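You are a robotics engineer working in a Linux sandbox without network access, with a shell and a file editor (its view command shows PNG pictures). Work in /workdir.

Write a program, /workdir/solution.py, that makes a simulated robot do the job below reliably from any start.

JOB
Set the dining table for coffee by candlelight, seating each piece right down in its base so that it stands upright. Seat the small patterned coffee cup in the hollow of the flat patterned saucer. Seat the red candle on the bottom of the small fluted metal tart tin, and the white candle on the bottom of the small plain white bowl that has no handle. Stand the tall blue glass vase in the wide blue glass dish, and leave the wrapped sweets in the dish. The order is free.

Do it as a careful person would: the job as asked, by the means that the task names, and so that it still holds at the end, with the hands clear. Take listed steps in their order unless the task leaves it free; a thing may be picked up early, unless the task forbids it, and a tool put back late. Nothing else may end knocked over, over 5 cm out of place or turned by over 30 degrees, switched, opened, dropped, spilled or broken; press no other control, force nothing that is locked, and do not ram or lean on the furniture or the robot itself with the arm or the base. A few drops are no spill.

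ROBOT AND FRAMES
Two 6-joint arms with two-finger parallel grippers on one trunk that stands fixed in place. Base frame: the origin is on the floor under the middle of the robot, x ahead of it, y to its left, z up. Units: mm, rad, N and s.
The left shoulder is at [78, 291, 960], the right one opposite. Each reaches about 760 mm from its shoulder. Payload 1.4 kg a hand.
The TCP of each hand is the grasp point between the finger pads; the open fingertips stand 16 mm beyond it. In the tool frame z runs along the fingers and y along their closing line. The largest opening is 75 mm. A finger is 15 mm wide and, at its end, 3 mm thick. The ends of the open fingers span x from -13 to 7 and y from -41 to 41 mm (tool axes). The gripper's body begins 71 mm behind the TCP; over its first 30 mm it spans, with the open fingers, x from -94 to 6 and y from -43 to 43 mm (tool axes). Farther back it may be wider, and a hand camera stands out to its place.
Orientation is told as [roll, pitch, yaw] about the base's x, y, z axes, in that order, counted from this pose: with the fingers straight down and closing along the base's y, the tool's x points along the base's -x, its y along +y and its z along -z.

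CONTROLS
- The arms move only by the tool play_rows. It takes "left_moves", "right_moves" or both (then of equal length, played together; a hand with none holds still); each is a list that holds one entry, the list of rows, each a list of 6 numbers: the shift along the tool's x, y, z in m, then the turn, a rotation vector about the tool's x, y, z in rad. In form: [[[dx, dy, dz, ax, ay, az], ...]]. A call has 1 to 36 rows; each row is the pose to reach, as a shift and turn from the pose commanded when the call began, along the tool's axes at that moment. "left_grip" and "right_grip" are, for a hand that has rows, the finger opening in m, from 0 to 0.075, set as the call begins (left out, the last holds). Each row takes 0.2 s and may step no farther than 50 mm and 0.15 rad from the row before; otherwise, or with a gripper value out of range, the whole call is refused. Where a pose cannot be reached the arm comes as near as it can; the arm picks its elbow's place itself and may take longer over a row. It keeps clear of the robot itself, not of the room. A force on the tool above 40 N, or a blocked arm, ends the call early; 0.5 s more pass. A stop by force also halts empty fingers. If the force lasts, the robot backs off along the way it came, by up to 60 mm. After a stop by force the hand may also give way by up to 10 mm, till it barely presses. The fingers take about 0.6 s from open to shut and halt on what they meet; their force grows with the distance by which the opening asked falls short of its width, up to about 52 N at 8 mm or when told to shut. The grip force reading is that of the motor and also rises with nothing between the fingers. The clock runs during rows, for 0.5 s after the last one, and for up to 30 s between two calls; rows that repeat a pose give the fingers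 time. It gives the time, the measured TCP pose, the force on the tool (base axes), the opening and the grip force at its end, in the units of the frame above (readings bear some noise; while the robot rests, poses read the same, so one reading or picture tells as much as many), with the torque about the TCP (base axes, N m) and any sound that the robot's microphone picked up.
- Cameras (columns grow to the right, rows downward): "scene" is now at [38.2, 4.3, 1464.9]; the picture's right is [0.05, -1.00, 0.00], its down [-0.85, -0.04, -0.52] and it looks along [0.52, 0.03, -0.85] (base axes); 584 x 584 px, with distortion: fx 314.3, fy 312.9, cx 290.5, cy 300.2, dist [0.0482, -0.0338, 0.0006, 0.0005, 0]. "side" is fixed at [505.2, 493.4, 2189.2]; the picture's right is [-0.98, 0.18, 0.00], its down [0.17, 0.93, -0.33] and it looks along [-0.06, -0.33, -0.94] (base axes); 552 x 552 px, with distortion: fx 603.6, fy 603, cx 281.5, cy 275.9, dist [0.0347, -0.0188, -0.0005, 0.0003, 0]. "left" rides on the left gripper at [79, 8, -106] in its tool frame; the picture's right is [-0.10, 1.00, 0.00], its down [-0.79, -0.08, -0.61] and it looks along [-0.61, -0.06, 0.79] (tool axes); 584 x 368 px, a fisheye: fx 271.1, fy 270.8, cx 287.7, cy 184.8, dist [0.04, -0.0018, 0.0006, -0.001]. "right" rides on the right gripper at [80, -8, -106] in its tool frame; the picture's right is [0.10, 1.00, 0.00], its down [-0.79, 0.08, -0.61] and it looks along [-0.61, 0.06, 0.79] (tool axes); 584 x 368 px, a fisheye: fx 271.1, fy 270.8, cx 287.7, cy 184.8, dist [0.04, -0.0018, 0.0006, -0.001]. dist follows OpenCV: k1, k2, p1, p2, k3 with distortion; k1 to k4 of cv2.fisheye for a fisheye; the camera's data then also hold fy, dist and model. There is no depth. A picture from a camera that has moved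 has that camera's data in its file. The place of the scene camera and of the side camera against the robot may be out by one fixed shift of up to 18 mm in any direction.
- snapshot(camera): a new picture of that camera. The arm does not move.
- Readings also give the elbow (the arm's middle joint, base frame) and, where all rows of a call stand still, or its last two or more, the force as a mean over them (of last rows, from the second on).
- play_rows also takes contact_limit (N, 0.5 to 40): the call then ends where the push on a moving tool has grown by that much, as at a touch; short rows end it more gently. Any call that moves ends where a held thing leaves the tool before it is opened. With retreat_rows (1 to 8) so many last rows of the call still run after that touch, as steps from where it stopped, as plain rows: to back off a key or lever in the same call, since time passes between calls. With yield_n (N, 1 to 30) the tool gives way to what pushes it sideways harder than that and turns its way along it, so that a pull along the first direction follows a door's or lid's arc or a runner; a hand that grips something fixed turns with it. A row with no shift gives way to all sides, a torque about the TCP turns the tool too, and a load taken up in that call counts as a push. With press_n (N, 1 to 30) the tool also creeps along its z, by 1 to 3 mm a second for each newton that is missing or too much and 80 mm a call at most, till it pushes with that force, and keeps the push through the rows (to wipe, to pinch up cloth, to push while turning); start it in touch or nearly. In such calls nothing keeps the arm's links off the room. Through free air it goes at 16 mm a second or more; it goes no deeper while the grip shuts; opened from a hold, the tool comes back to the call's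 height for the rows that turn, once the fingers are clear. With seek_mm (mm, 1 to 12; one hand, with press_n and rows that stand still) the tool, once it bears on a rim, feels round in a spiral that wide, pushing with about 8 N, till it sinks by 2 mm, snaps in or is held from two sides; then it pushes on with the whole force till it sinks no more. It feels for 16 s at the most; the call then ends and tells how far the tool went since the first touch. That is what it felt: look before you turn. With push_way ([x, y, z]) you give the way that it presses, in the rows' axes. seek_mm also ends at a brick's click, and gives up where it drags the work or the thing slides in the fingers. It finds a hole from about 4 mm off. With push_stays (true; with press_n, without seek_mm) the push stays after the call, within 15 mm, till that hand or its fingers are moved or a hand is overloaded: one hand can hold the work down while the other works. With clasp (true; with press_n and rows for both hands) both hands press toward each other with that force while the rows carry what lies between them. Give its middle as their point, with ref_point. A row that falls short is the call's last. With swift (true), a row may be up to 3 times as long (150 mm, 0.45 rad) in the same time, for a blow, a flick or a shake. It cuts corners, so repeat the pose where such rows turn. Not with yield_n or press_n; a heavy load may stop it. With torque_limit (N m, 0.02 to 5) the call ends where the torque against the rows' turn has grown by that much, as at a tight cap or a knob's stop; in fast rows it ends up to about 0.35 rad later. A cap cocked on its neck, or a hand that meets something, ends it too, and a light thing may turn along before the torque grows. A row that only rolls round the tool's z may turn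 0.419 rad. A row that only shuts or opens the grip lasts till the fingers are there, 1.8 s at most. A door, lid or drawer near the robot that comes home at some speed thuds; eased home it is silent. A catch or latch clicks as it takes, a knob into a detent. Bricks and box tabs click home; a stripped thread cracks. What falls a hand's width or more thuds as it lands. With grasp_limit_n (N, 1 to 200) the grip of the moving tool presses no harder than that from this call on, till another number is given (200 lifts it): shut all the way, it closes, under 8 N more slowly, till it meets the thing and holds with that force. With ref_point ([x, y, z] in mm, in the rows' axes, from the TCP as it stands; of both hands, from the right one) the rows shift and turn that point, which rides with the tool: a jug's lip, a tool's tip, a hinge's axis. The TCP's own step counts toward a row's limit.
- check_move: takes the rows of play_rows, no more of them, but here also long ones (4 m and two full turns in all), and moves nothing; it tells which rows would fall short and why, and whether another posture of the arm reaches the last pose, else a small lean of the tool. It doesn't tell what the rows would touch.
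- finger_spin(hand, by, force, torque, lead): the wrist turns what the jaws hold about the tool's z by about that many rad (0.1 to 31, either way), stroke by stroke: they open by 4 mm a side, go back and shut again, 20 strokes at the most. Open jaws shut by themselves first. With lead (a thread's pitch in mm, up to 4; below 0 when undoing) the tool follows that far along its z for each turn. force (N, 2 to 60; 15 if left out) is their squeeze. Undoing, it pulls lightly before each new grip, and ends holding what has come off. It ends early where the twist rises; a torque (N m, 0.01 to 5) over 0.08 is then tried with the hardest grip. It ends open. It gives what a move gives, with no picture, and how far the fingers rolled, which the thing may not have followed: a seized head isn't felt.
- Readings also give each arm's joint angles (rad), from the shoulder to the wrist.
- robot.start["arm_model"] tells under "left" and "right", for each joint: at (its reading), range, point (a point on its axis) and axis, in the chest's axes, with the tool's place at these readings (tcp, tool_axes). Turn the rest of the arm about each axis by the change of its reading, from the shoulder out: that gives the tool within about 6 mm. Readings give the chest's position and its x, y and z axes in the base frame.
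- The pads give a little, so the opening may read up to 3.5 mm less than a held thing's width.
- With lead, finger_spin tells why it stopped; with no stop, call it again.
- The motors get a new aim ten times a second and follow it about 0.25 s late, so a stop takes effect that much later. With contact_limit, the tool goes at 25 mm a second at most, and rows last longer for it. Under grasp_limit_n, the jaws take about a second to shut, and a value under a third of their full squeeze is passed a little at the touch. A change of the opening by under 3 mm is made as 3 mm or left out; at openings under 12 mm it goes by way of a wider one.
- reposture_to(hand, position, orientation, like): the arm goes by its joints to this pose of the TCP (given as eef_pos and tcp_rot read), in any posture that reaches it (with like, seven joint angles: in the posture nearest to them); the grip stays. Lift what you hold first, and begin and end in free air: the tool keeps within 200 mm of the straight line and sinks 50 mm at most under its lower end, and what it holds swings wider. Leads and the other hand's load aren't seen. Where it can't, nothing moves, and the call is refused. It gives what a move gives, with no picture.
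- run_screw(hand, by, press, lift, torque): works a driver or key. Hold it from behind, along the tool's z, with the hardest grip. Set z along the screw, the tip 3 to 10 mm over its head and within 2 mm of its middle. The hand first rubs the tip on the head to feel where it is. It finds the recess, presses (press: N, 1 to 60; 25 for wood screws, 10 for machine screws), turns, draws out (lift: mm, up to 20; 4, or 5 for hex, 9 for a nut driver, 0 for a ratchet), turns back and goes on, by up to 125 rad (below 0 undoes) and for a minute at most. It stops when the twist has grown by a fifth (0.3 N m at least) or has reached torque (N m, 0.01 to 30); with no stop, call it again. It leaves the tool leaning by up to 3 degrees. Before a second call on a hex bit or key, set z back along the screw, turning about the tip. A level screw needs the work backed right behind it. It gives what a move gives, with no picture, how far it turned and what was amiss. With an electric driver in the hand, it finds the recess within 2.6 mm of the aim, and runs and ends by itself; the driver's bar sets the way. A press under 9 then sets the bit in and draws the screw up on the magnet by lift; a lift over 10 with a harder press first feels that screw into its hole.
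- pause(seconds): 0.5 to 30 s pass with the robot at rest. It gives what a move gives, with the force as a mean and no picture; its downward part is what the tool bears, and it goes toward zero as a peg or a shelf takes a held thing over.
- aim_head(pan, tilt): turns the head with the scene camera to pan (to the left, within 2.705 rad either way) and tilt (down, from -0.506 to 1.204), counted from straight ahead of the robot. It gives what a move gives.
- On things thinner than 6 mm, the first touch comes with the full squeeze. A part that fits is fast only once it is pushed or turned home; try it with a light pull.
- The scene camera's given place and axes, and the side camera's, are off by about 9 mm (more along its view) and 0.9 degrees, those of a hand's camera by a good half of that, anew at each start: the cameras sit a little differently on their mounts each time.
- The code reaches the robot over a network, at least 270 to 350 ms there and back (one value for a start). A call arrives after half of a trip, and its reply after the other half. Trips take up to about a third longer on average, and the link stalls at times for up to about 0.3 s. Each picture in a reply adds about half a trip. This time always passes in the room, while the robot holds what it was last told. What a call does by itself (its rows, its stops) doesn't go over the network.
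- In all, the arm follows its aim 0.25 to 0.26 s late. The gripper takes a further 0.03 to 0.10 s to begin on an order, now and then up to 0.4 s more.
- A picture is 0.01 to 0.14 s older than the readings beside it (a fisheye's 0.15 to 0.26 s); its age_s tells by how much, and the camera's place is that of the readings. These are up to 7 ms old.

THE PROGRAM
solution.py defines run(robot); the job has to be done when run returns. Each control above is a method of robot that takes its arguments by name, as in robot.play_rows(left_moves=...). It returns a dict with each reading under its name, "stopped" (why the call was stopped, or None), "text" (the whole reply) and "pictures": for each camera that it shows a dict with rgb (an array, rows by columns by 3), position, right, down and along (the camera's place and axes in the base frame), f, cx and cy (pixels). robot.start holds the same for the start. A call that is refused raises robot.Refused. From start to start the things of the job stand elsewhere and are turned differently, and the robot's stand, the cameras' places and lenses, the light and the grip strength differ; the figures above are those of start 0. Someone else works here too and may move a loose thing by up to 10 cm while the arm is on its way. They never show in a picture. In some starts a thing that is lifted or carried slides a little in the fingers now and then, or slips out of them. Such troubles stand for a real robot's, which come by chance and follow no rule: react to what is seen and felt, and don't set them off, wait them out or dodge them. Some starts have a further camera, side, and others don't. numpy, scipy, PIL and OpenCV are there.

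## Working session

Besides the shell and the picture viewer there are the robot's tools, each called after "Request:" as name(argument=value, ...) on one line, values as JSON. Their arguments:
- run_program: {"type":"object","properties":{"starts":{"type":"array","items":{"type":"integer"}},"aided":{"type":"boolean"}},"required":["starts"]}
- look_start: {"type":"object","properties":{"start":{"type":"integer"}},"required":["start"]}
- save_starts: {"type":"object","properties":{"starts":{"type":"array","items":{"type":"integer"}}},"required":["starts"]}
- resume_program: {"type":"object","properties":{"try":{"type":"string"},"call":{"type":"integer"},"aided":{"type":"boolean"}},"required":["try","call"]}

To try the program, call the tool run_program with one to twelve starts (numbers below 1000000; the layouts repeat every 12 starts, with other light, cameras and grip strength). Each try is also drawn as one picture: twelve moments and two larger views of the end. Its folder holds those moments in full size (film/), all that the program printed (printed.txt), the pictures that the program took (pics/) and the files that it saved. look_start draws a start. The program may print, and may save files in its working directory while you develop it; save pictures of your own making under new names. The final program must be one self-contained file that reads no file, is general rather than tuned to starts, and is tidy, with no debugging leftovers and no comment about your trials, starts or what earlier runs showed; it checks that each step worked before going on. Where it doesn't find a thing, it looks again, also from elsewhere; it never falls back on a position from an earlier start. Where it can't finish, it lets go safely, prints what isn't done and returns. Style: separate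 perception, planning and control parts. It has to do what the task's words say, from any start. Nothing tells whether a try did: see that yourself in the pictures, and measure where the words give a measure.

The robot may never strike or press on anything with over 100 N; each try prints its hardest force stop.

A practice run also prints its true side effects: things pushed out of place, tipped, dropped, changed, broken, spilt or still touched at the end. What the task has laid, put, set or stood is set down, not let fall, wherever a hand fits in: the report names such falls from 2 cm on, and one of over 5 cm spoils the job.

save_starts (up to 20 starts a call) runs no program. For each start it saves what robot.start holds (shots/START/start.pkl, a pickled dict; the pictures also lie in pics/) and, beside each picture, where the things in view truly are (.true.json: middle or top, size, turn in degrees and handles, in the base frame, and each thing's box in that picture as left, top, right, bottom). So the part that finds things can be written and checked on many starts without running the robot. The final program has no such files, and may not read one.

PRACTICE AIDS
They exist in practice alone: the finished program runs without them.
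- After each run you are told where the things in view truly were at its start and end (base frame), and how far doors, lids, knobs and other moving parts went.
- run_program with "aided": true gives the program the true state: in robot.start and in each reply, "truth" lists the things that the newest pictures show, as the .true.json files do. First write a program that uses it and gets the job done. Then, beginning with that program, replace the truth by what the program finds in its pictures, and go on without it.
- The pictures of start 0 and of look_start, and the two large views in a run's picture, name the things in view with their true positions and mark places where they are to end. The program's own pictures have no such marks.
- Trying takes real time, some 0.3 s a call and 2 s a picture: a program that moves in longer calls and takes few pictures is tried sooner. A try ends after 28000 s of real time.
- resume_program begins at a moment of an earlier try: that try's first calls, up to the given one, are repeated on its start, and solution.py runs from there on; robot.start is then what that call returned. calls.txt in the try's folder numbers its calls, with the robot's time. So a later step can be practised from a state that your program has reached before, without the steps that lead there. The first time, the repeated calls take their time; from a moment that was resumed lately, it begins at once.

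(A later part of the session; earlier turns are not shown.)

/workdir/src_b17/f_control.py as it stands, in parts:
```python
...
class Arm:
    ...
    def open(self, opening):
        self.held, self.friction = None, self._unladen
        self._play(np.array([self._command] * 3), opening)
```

View /workdir/view/end0.png

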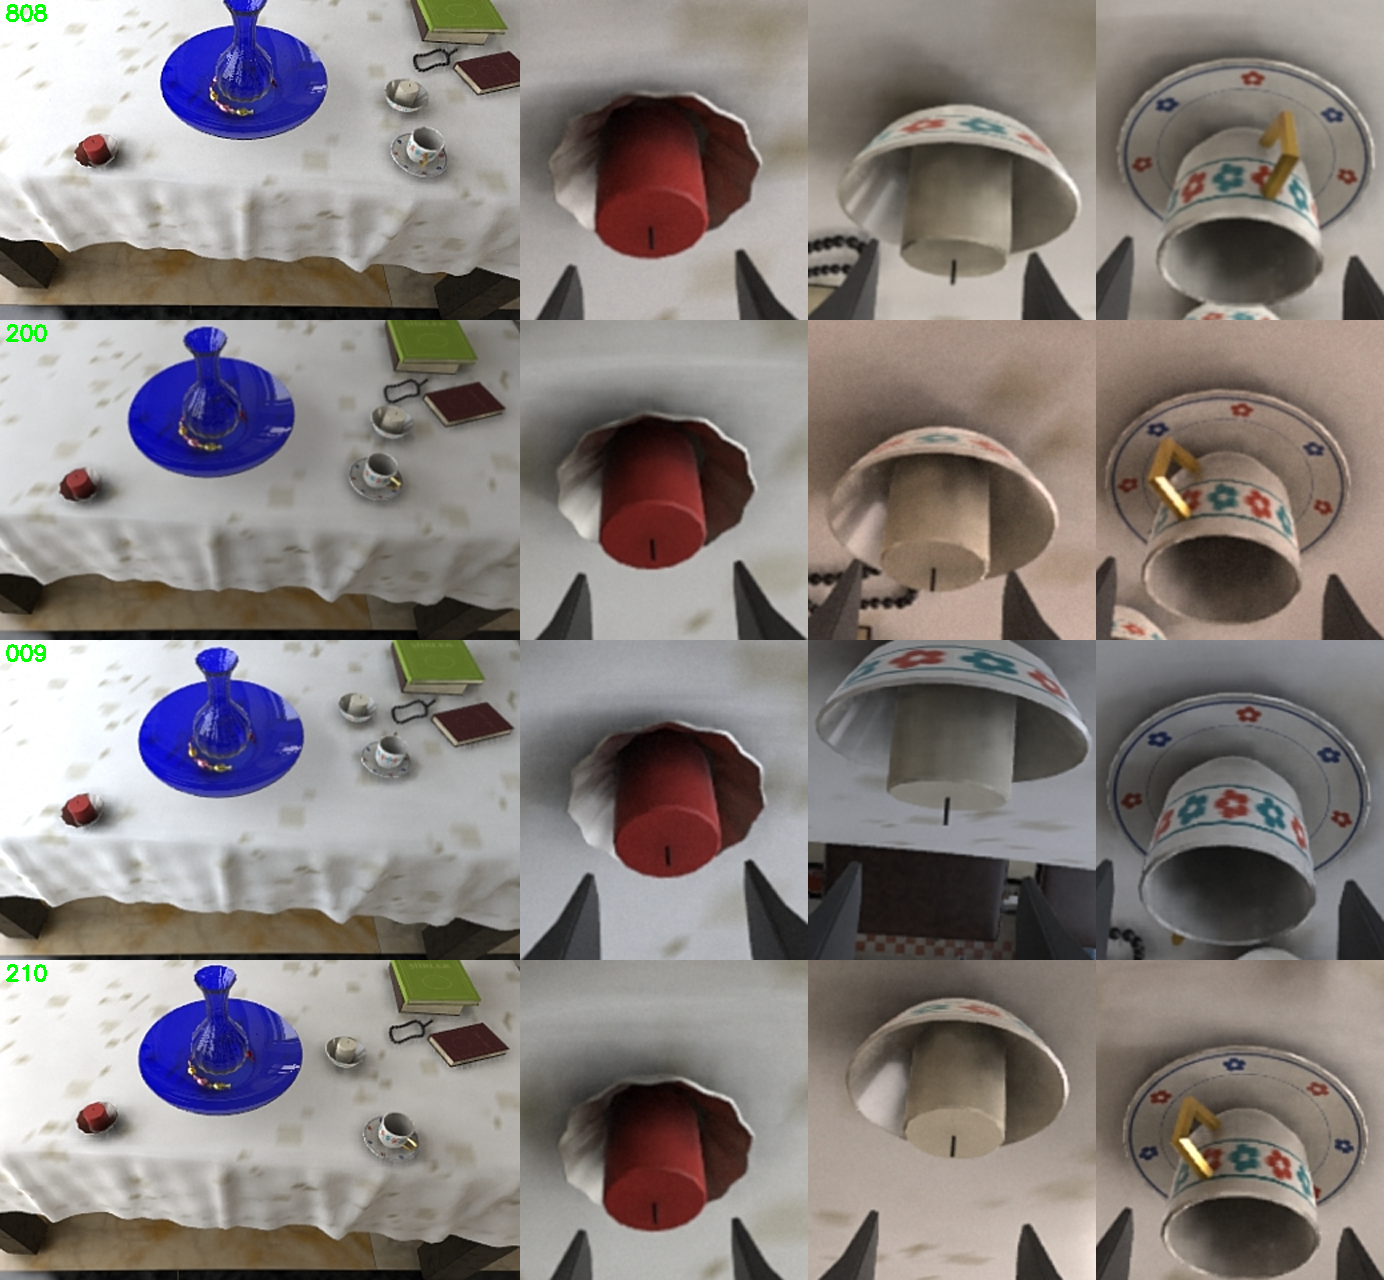

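View /workdir/view/end1.png

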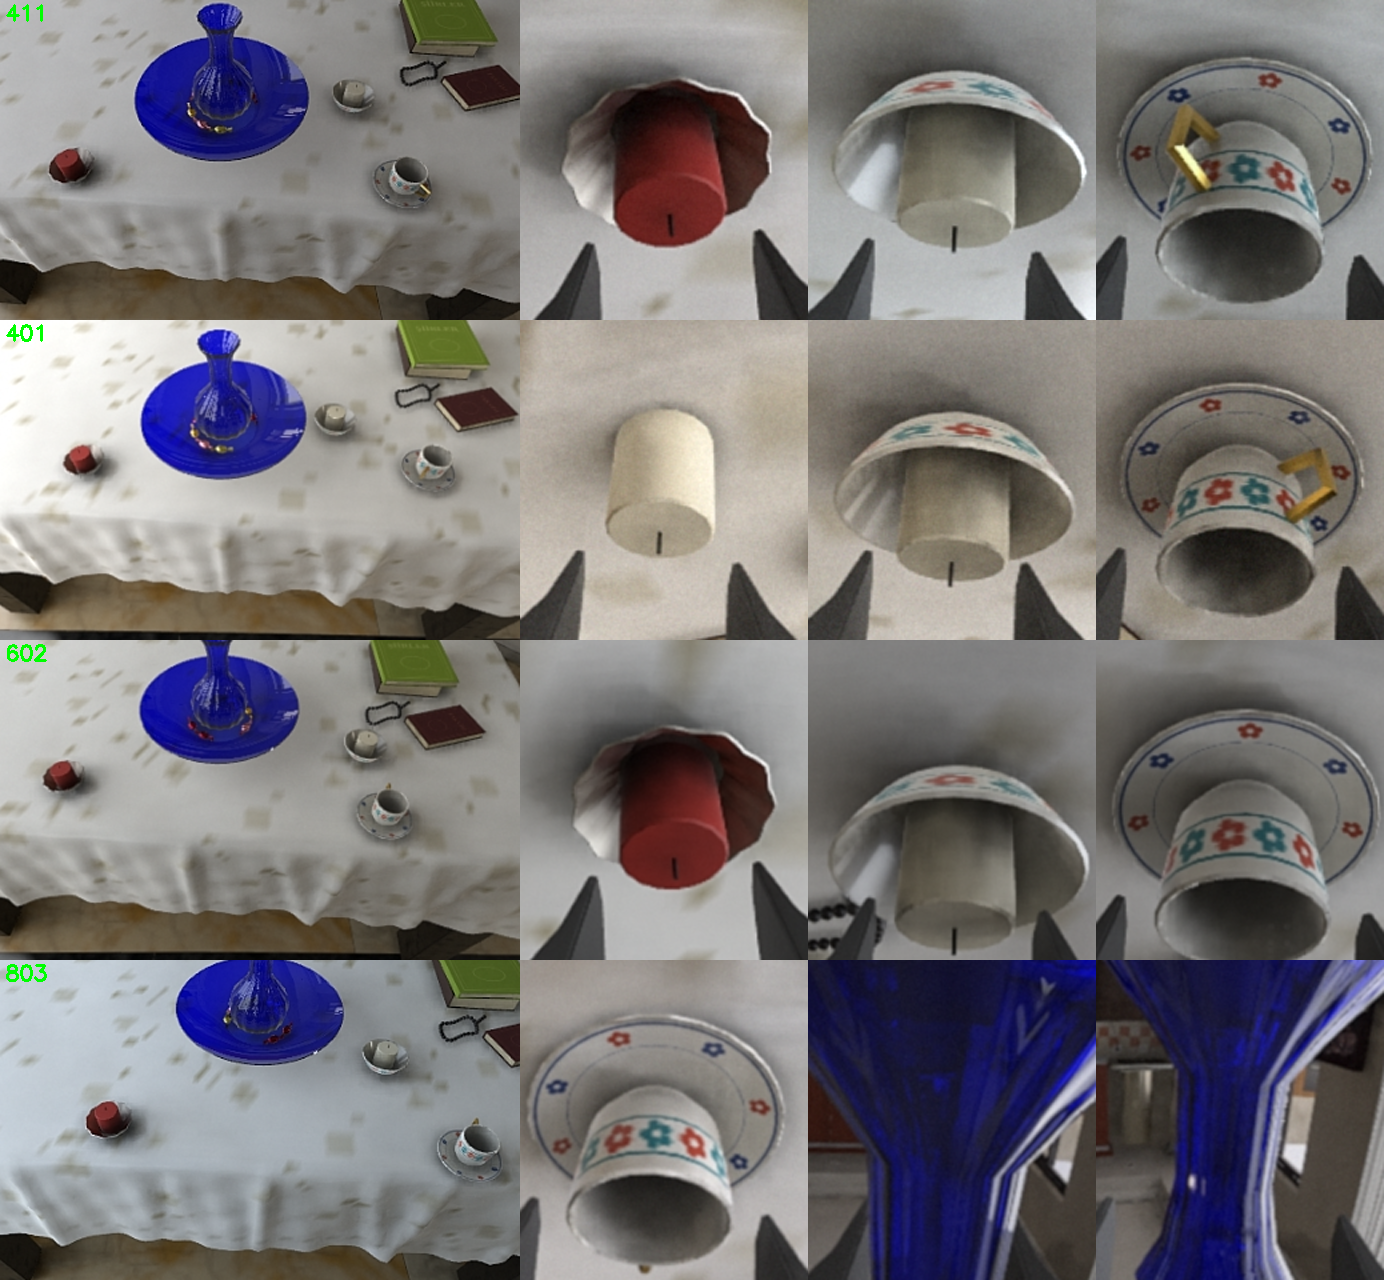

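View /workdir/view/end2.png

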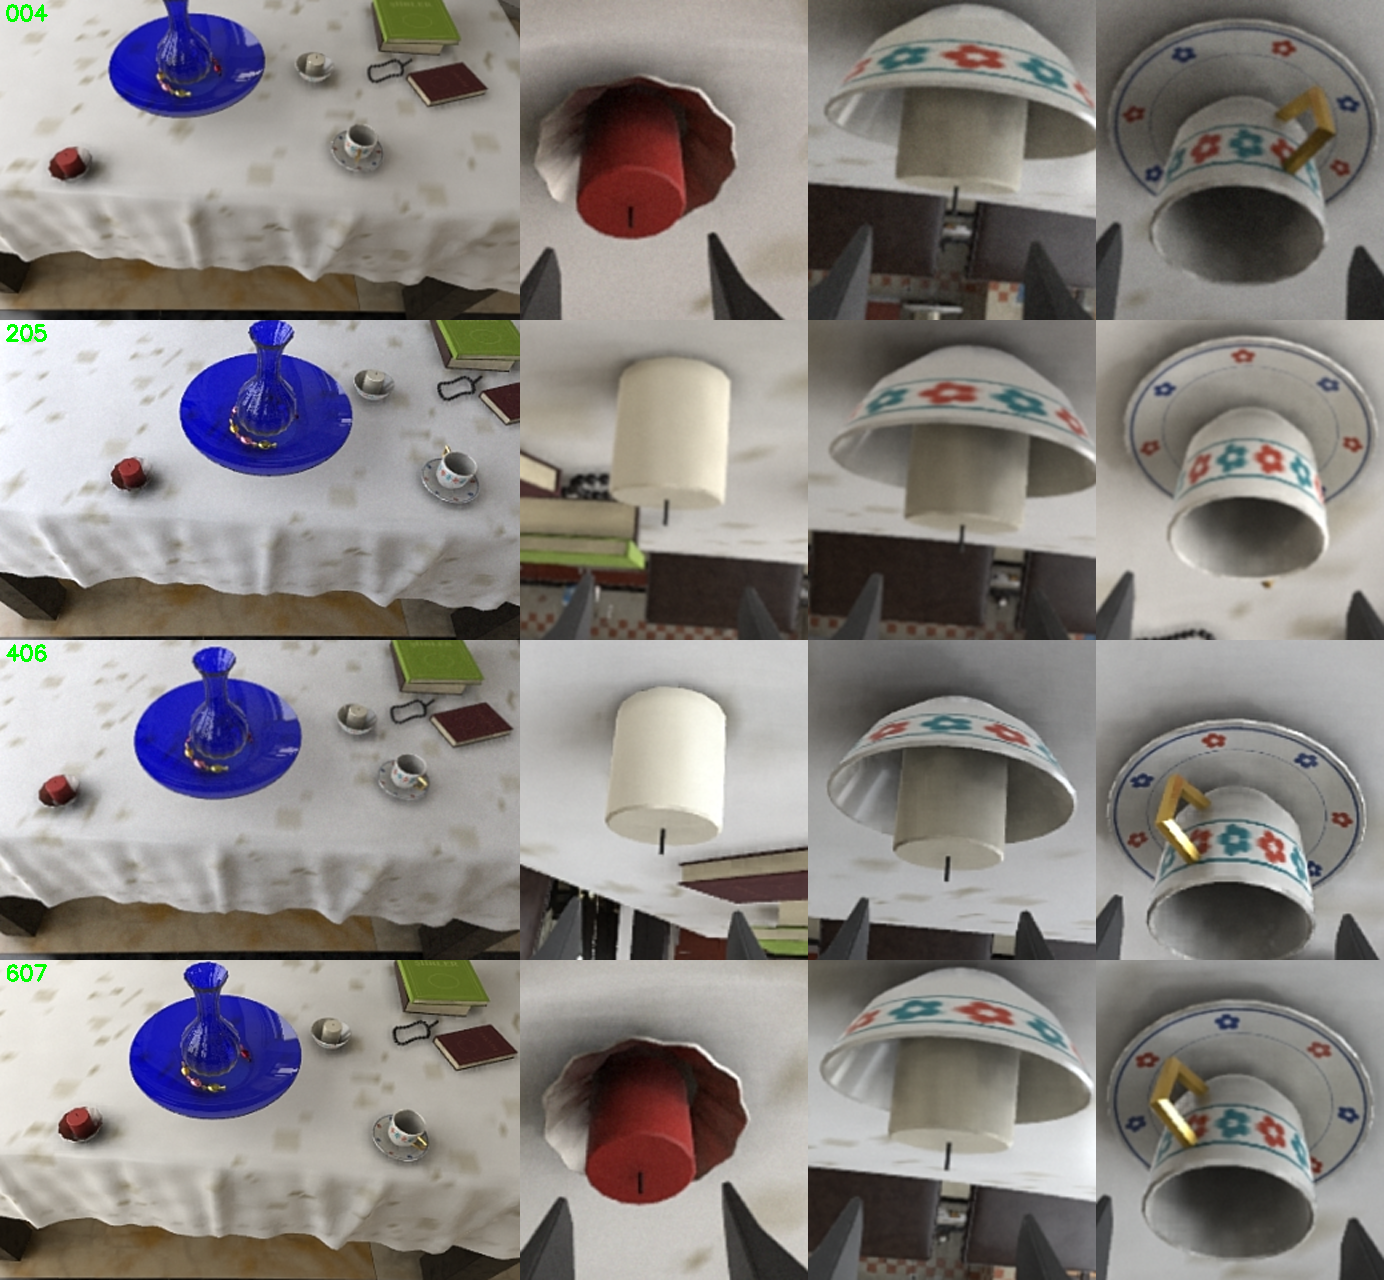

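```bash
cd /workdir; python3 -c "import ast,sys; ast.parse(open('solution.py').read()); print('parses')"; grep -nE "^(import|from) " solution.py; echo '--- file access / truth / leftovers:'; grep -nE "open\(|imwrite|imread|pickle|np\.load|np\.save|truth|TODO|debug|DEBUG" solution.py; echo '--- tries:'; ls -d */ | head -30
```

```text
parses
12:from copy import deepcopy
13:from dataclasses import dataclass, field
14:from functools import cached_property, lru_cache
15:from itertools import product
17:import cv2
18:import numpy as np
19:from scipy import ndimage
20:from scipy.optimize import linear_sum_assignment
21:from scipy.spatial.transform import Rotation
--- file access / truth / leftovers:
--- tries:
dev/
pics/
runs/
shots/
src/
src_b10/
src_b11/
src_b12/
src_b13/
src_b16/
src_b17/
src_b18/
src_v1/
start0/
view/
```

```bash
cd /workdir; for f in $(find . -name printed.txt -path '*01[89]*' | sort); do echo "== $f"; cat $f | head -20; done 2>/dev/null | cut -c1-200 | head -260
```

```text
== ./runs/018_start108/printed.txt
The vase is seated in the dish.
The red candle is seated in the tin.
The white candle is seated in the bowl.
The cup is seated in the saucer.
== ./runs/018_start109/printed.txt
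The vase is seated in the dish.
The red candle is seated in the tin.
The white candle is seated in the bowl.
The cup is seated in the saucer.
== ./runs/018_start110/printed.txt
The vase is seated in the dish.
The red candle is seated in the tin.
The white candle is seated in the bowl.
The cup is seated in the saucer.
== ./runs/018_start111/printed.txt
vase: it has been moved
The vase is seated in the dish.
The red candle is seated in the tin.
The white candle is seated in the bowl.
The cup is seated in the saucer.
== ./runs/018_start112/printed.txt
The vase is seated in the dish.
The red candle is seated in the tin.
The white candle is seated in the bowl.
The cup is seated in the saucer.
== ./runs/018_start113/printed.txt
The vase is seated in the dish.
The red candle is seated in the tin.
The white candle is seated in the bowl.
The cup is seated in the saucer.
== ./runs/018_start114/printed.txt
The vase is seated in the dish.
The red candle is seated in the tin.
The white candle is seated in the bowl.
The cup is seated in the saucer.
== ./runs/018_start115/printed.txt
The vase is seated in the dish.
The red candle is seated in the tin.
The white candle is seated in the bowl.
The cup is seated in the saucer.
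== ./runs/018_start116/printed.txt
The vase is seated in the dish.
The red candle is seated in the tin.
The white candle is seated in the bowl.
The cup is seated in the saucer.
== ./runs/018_start117/printed.txt
red candle: it has been moved
The vase is seated in the dish.
The red candle is seated in the tin.
The white candle is seated in the bowl.
The cup is seated in the saucer.
== ./runs/018_start118/printed.txt
The vase is seated in the dish.
The red candle is seated in the tin.
The white candle is seated in the bowl.
The cup is seated in the saucer.
== ./runs/018_start119/printed.txt
The vase is seated in the dish.
The red candle is seated in the tin.
The white candle is seated in the bowl.
The cup is seated in the saucer.
== ./runs/019_start10808/printed.txt
The vase is seated in the dish.
The red candle is seated in the tin.
The white candle is seated in the bowl.
The cup is seated in the saucer.
== ./runs/019_start1200/printed.txt
The vase is seated in the dish.
The red candle is seated in the tin.
The white candle is seated in the bowl.
The cup is seated in the saucer.
== ./runs/019_start12009/printed.txt
The vase is seated in the dish.
The red candle is seated in the tin.
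The white candle is seated in the bowl.
The cup is seated in the saucer.
== ./runs/019_start13210/printed.txt
The vase is seated in the dish.
The red candle is seated in the tin.
The white candle is seated in the bowl.
The cup is seated in the saucer.
== ./runs/019_start14411/printed.txt
The vase is seated in the dish.
The red candle is seated in the tin.
The white candle is seated in the bowl.
The cup is seated in the saucer.
== ./runs/019_start2401/printed.txt
white candle: its place is out of reach
The vase is seated in the dish.
The red candle is seated in the tin.
The white candle is seated in the bowl.
The cup is seated in the saucer.
== ./runs/019_start3602/printed.txt
red candle: it has slid in the fingers and is taken anew
The vase is seated in the dish.
The red candle is seated in the tin.
The white candle is seated in the bowl.
The cup is seated in the saucer.
== ./runs/019_start4803/printed.txt
vase: it is no longer where it was
The vase is seated in the dish.
The red candle is seated in the tin.
The white candle is seated in the bowl.
The cup is seated in the saucer.
== ./runs/019_start6004/printed.txt
The vase is seated in the dish.
The red candle is seated in the tin.
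The white candle is seated in the bowl.
The cup is seated in the saucer.
== ./runs/019_start7205/printed.txt
white candle: it has slid in the fingers and is taken anew
The vase is seated in the dish.
The red candle is seated in the tin.
The white candle is seated in the bowl.
The cup is seated in the saucer.
== ./runs/019_start8406/printed.txt
white candle: it has slid in the fingers and is taken anew
The vase is seated in the dish.
The red candle is seated in the tin.
The white candle is seated in the bowl.
The cup is seated in the saucer.
== ./runs/019_start9607/printed.txt
The vase is seated in the dish.
The red candle is seated in the tin.
The white candle is seated in the bowl.
The cup is seated in the saucer.
```

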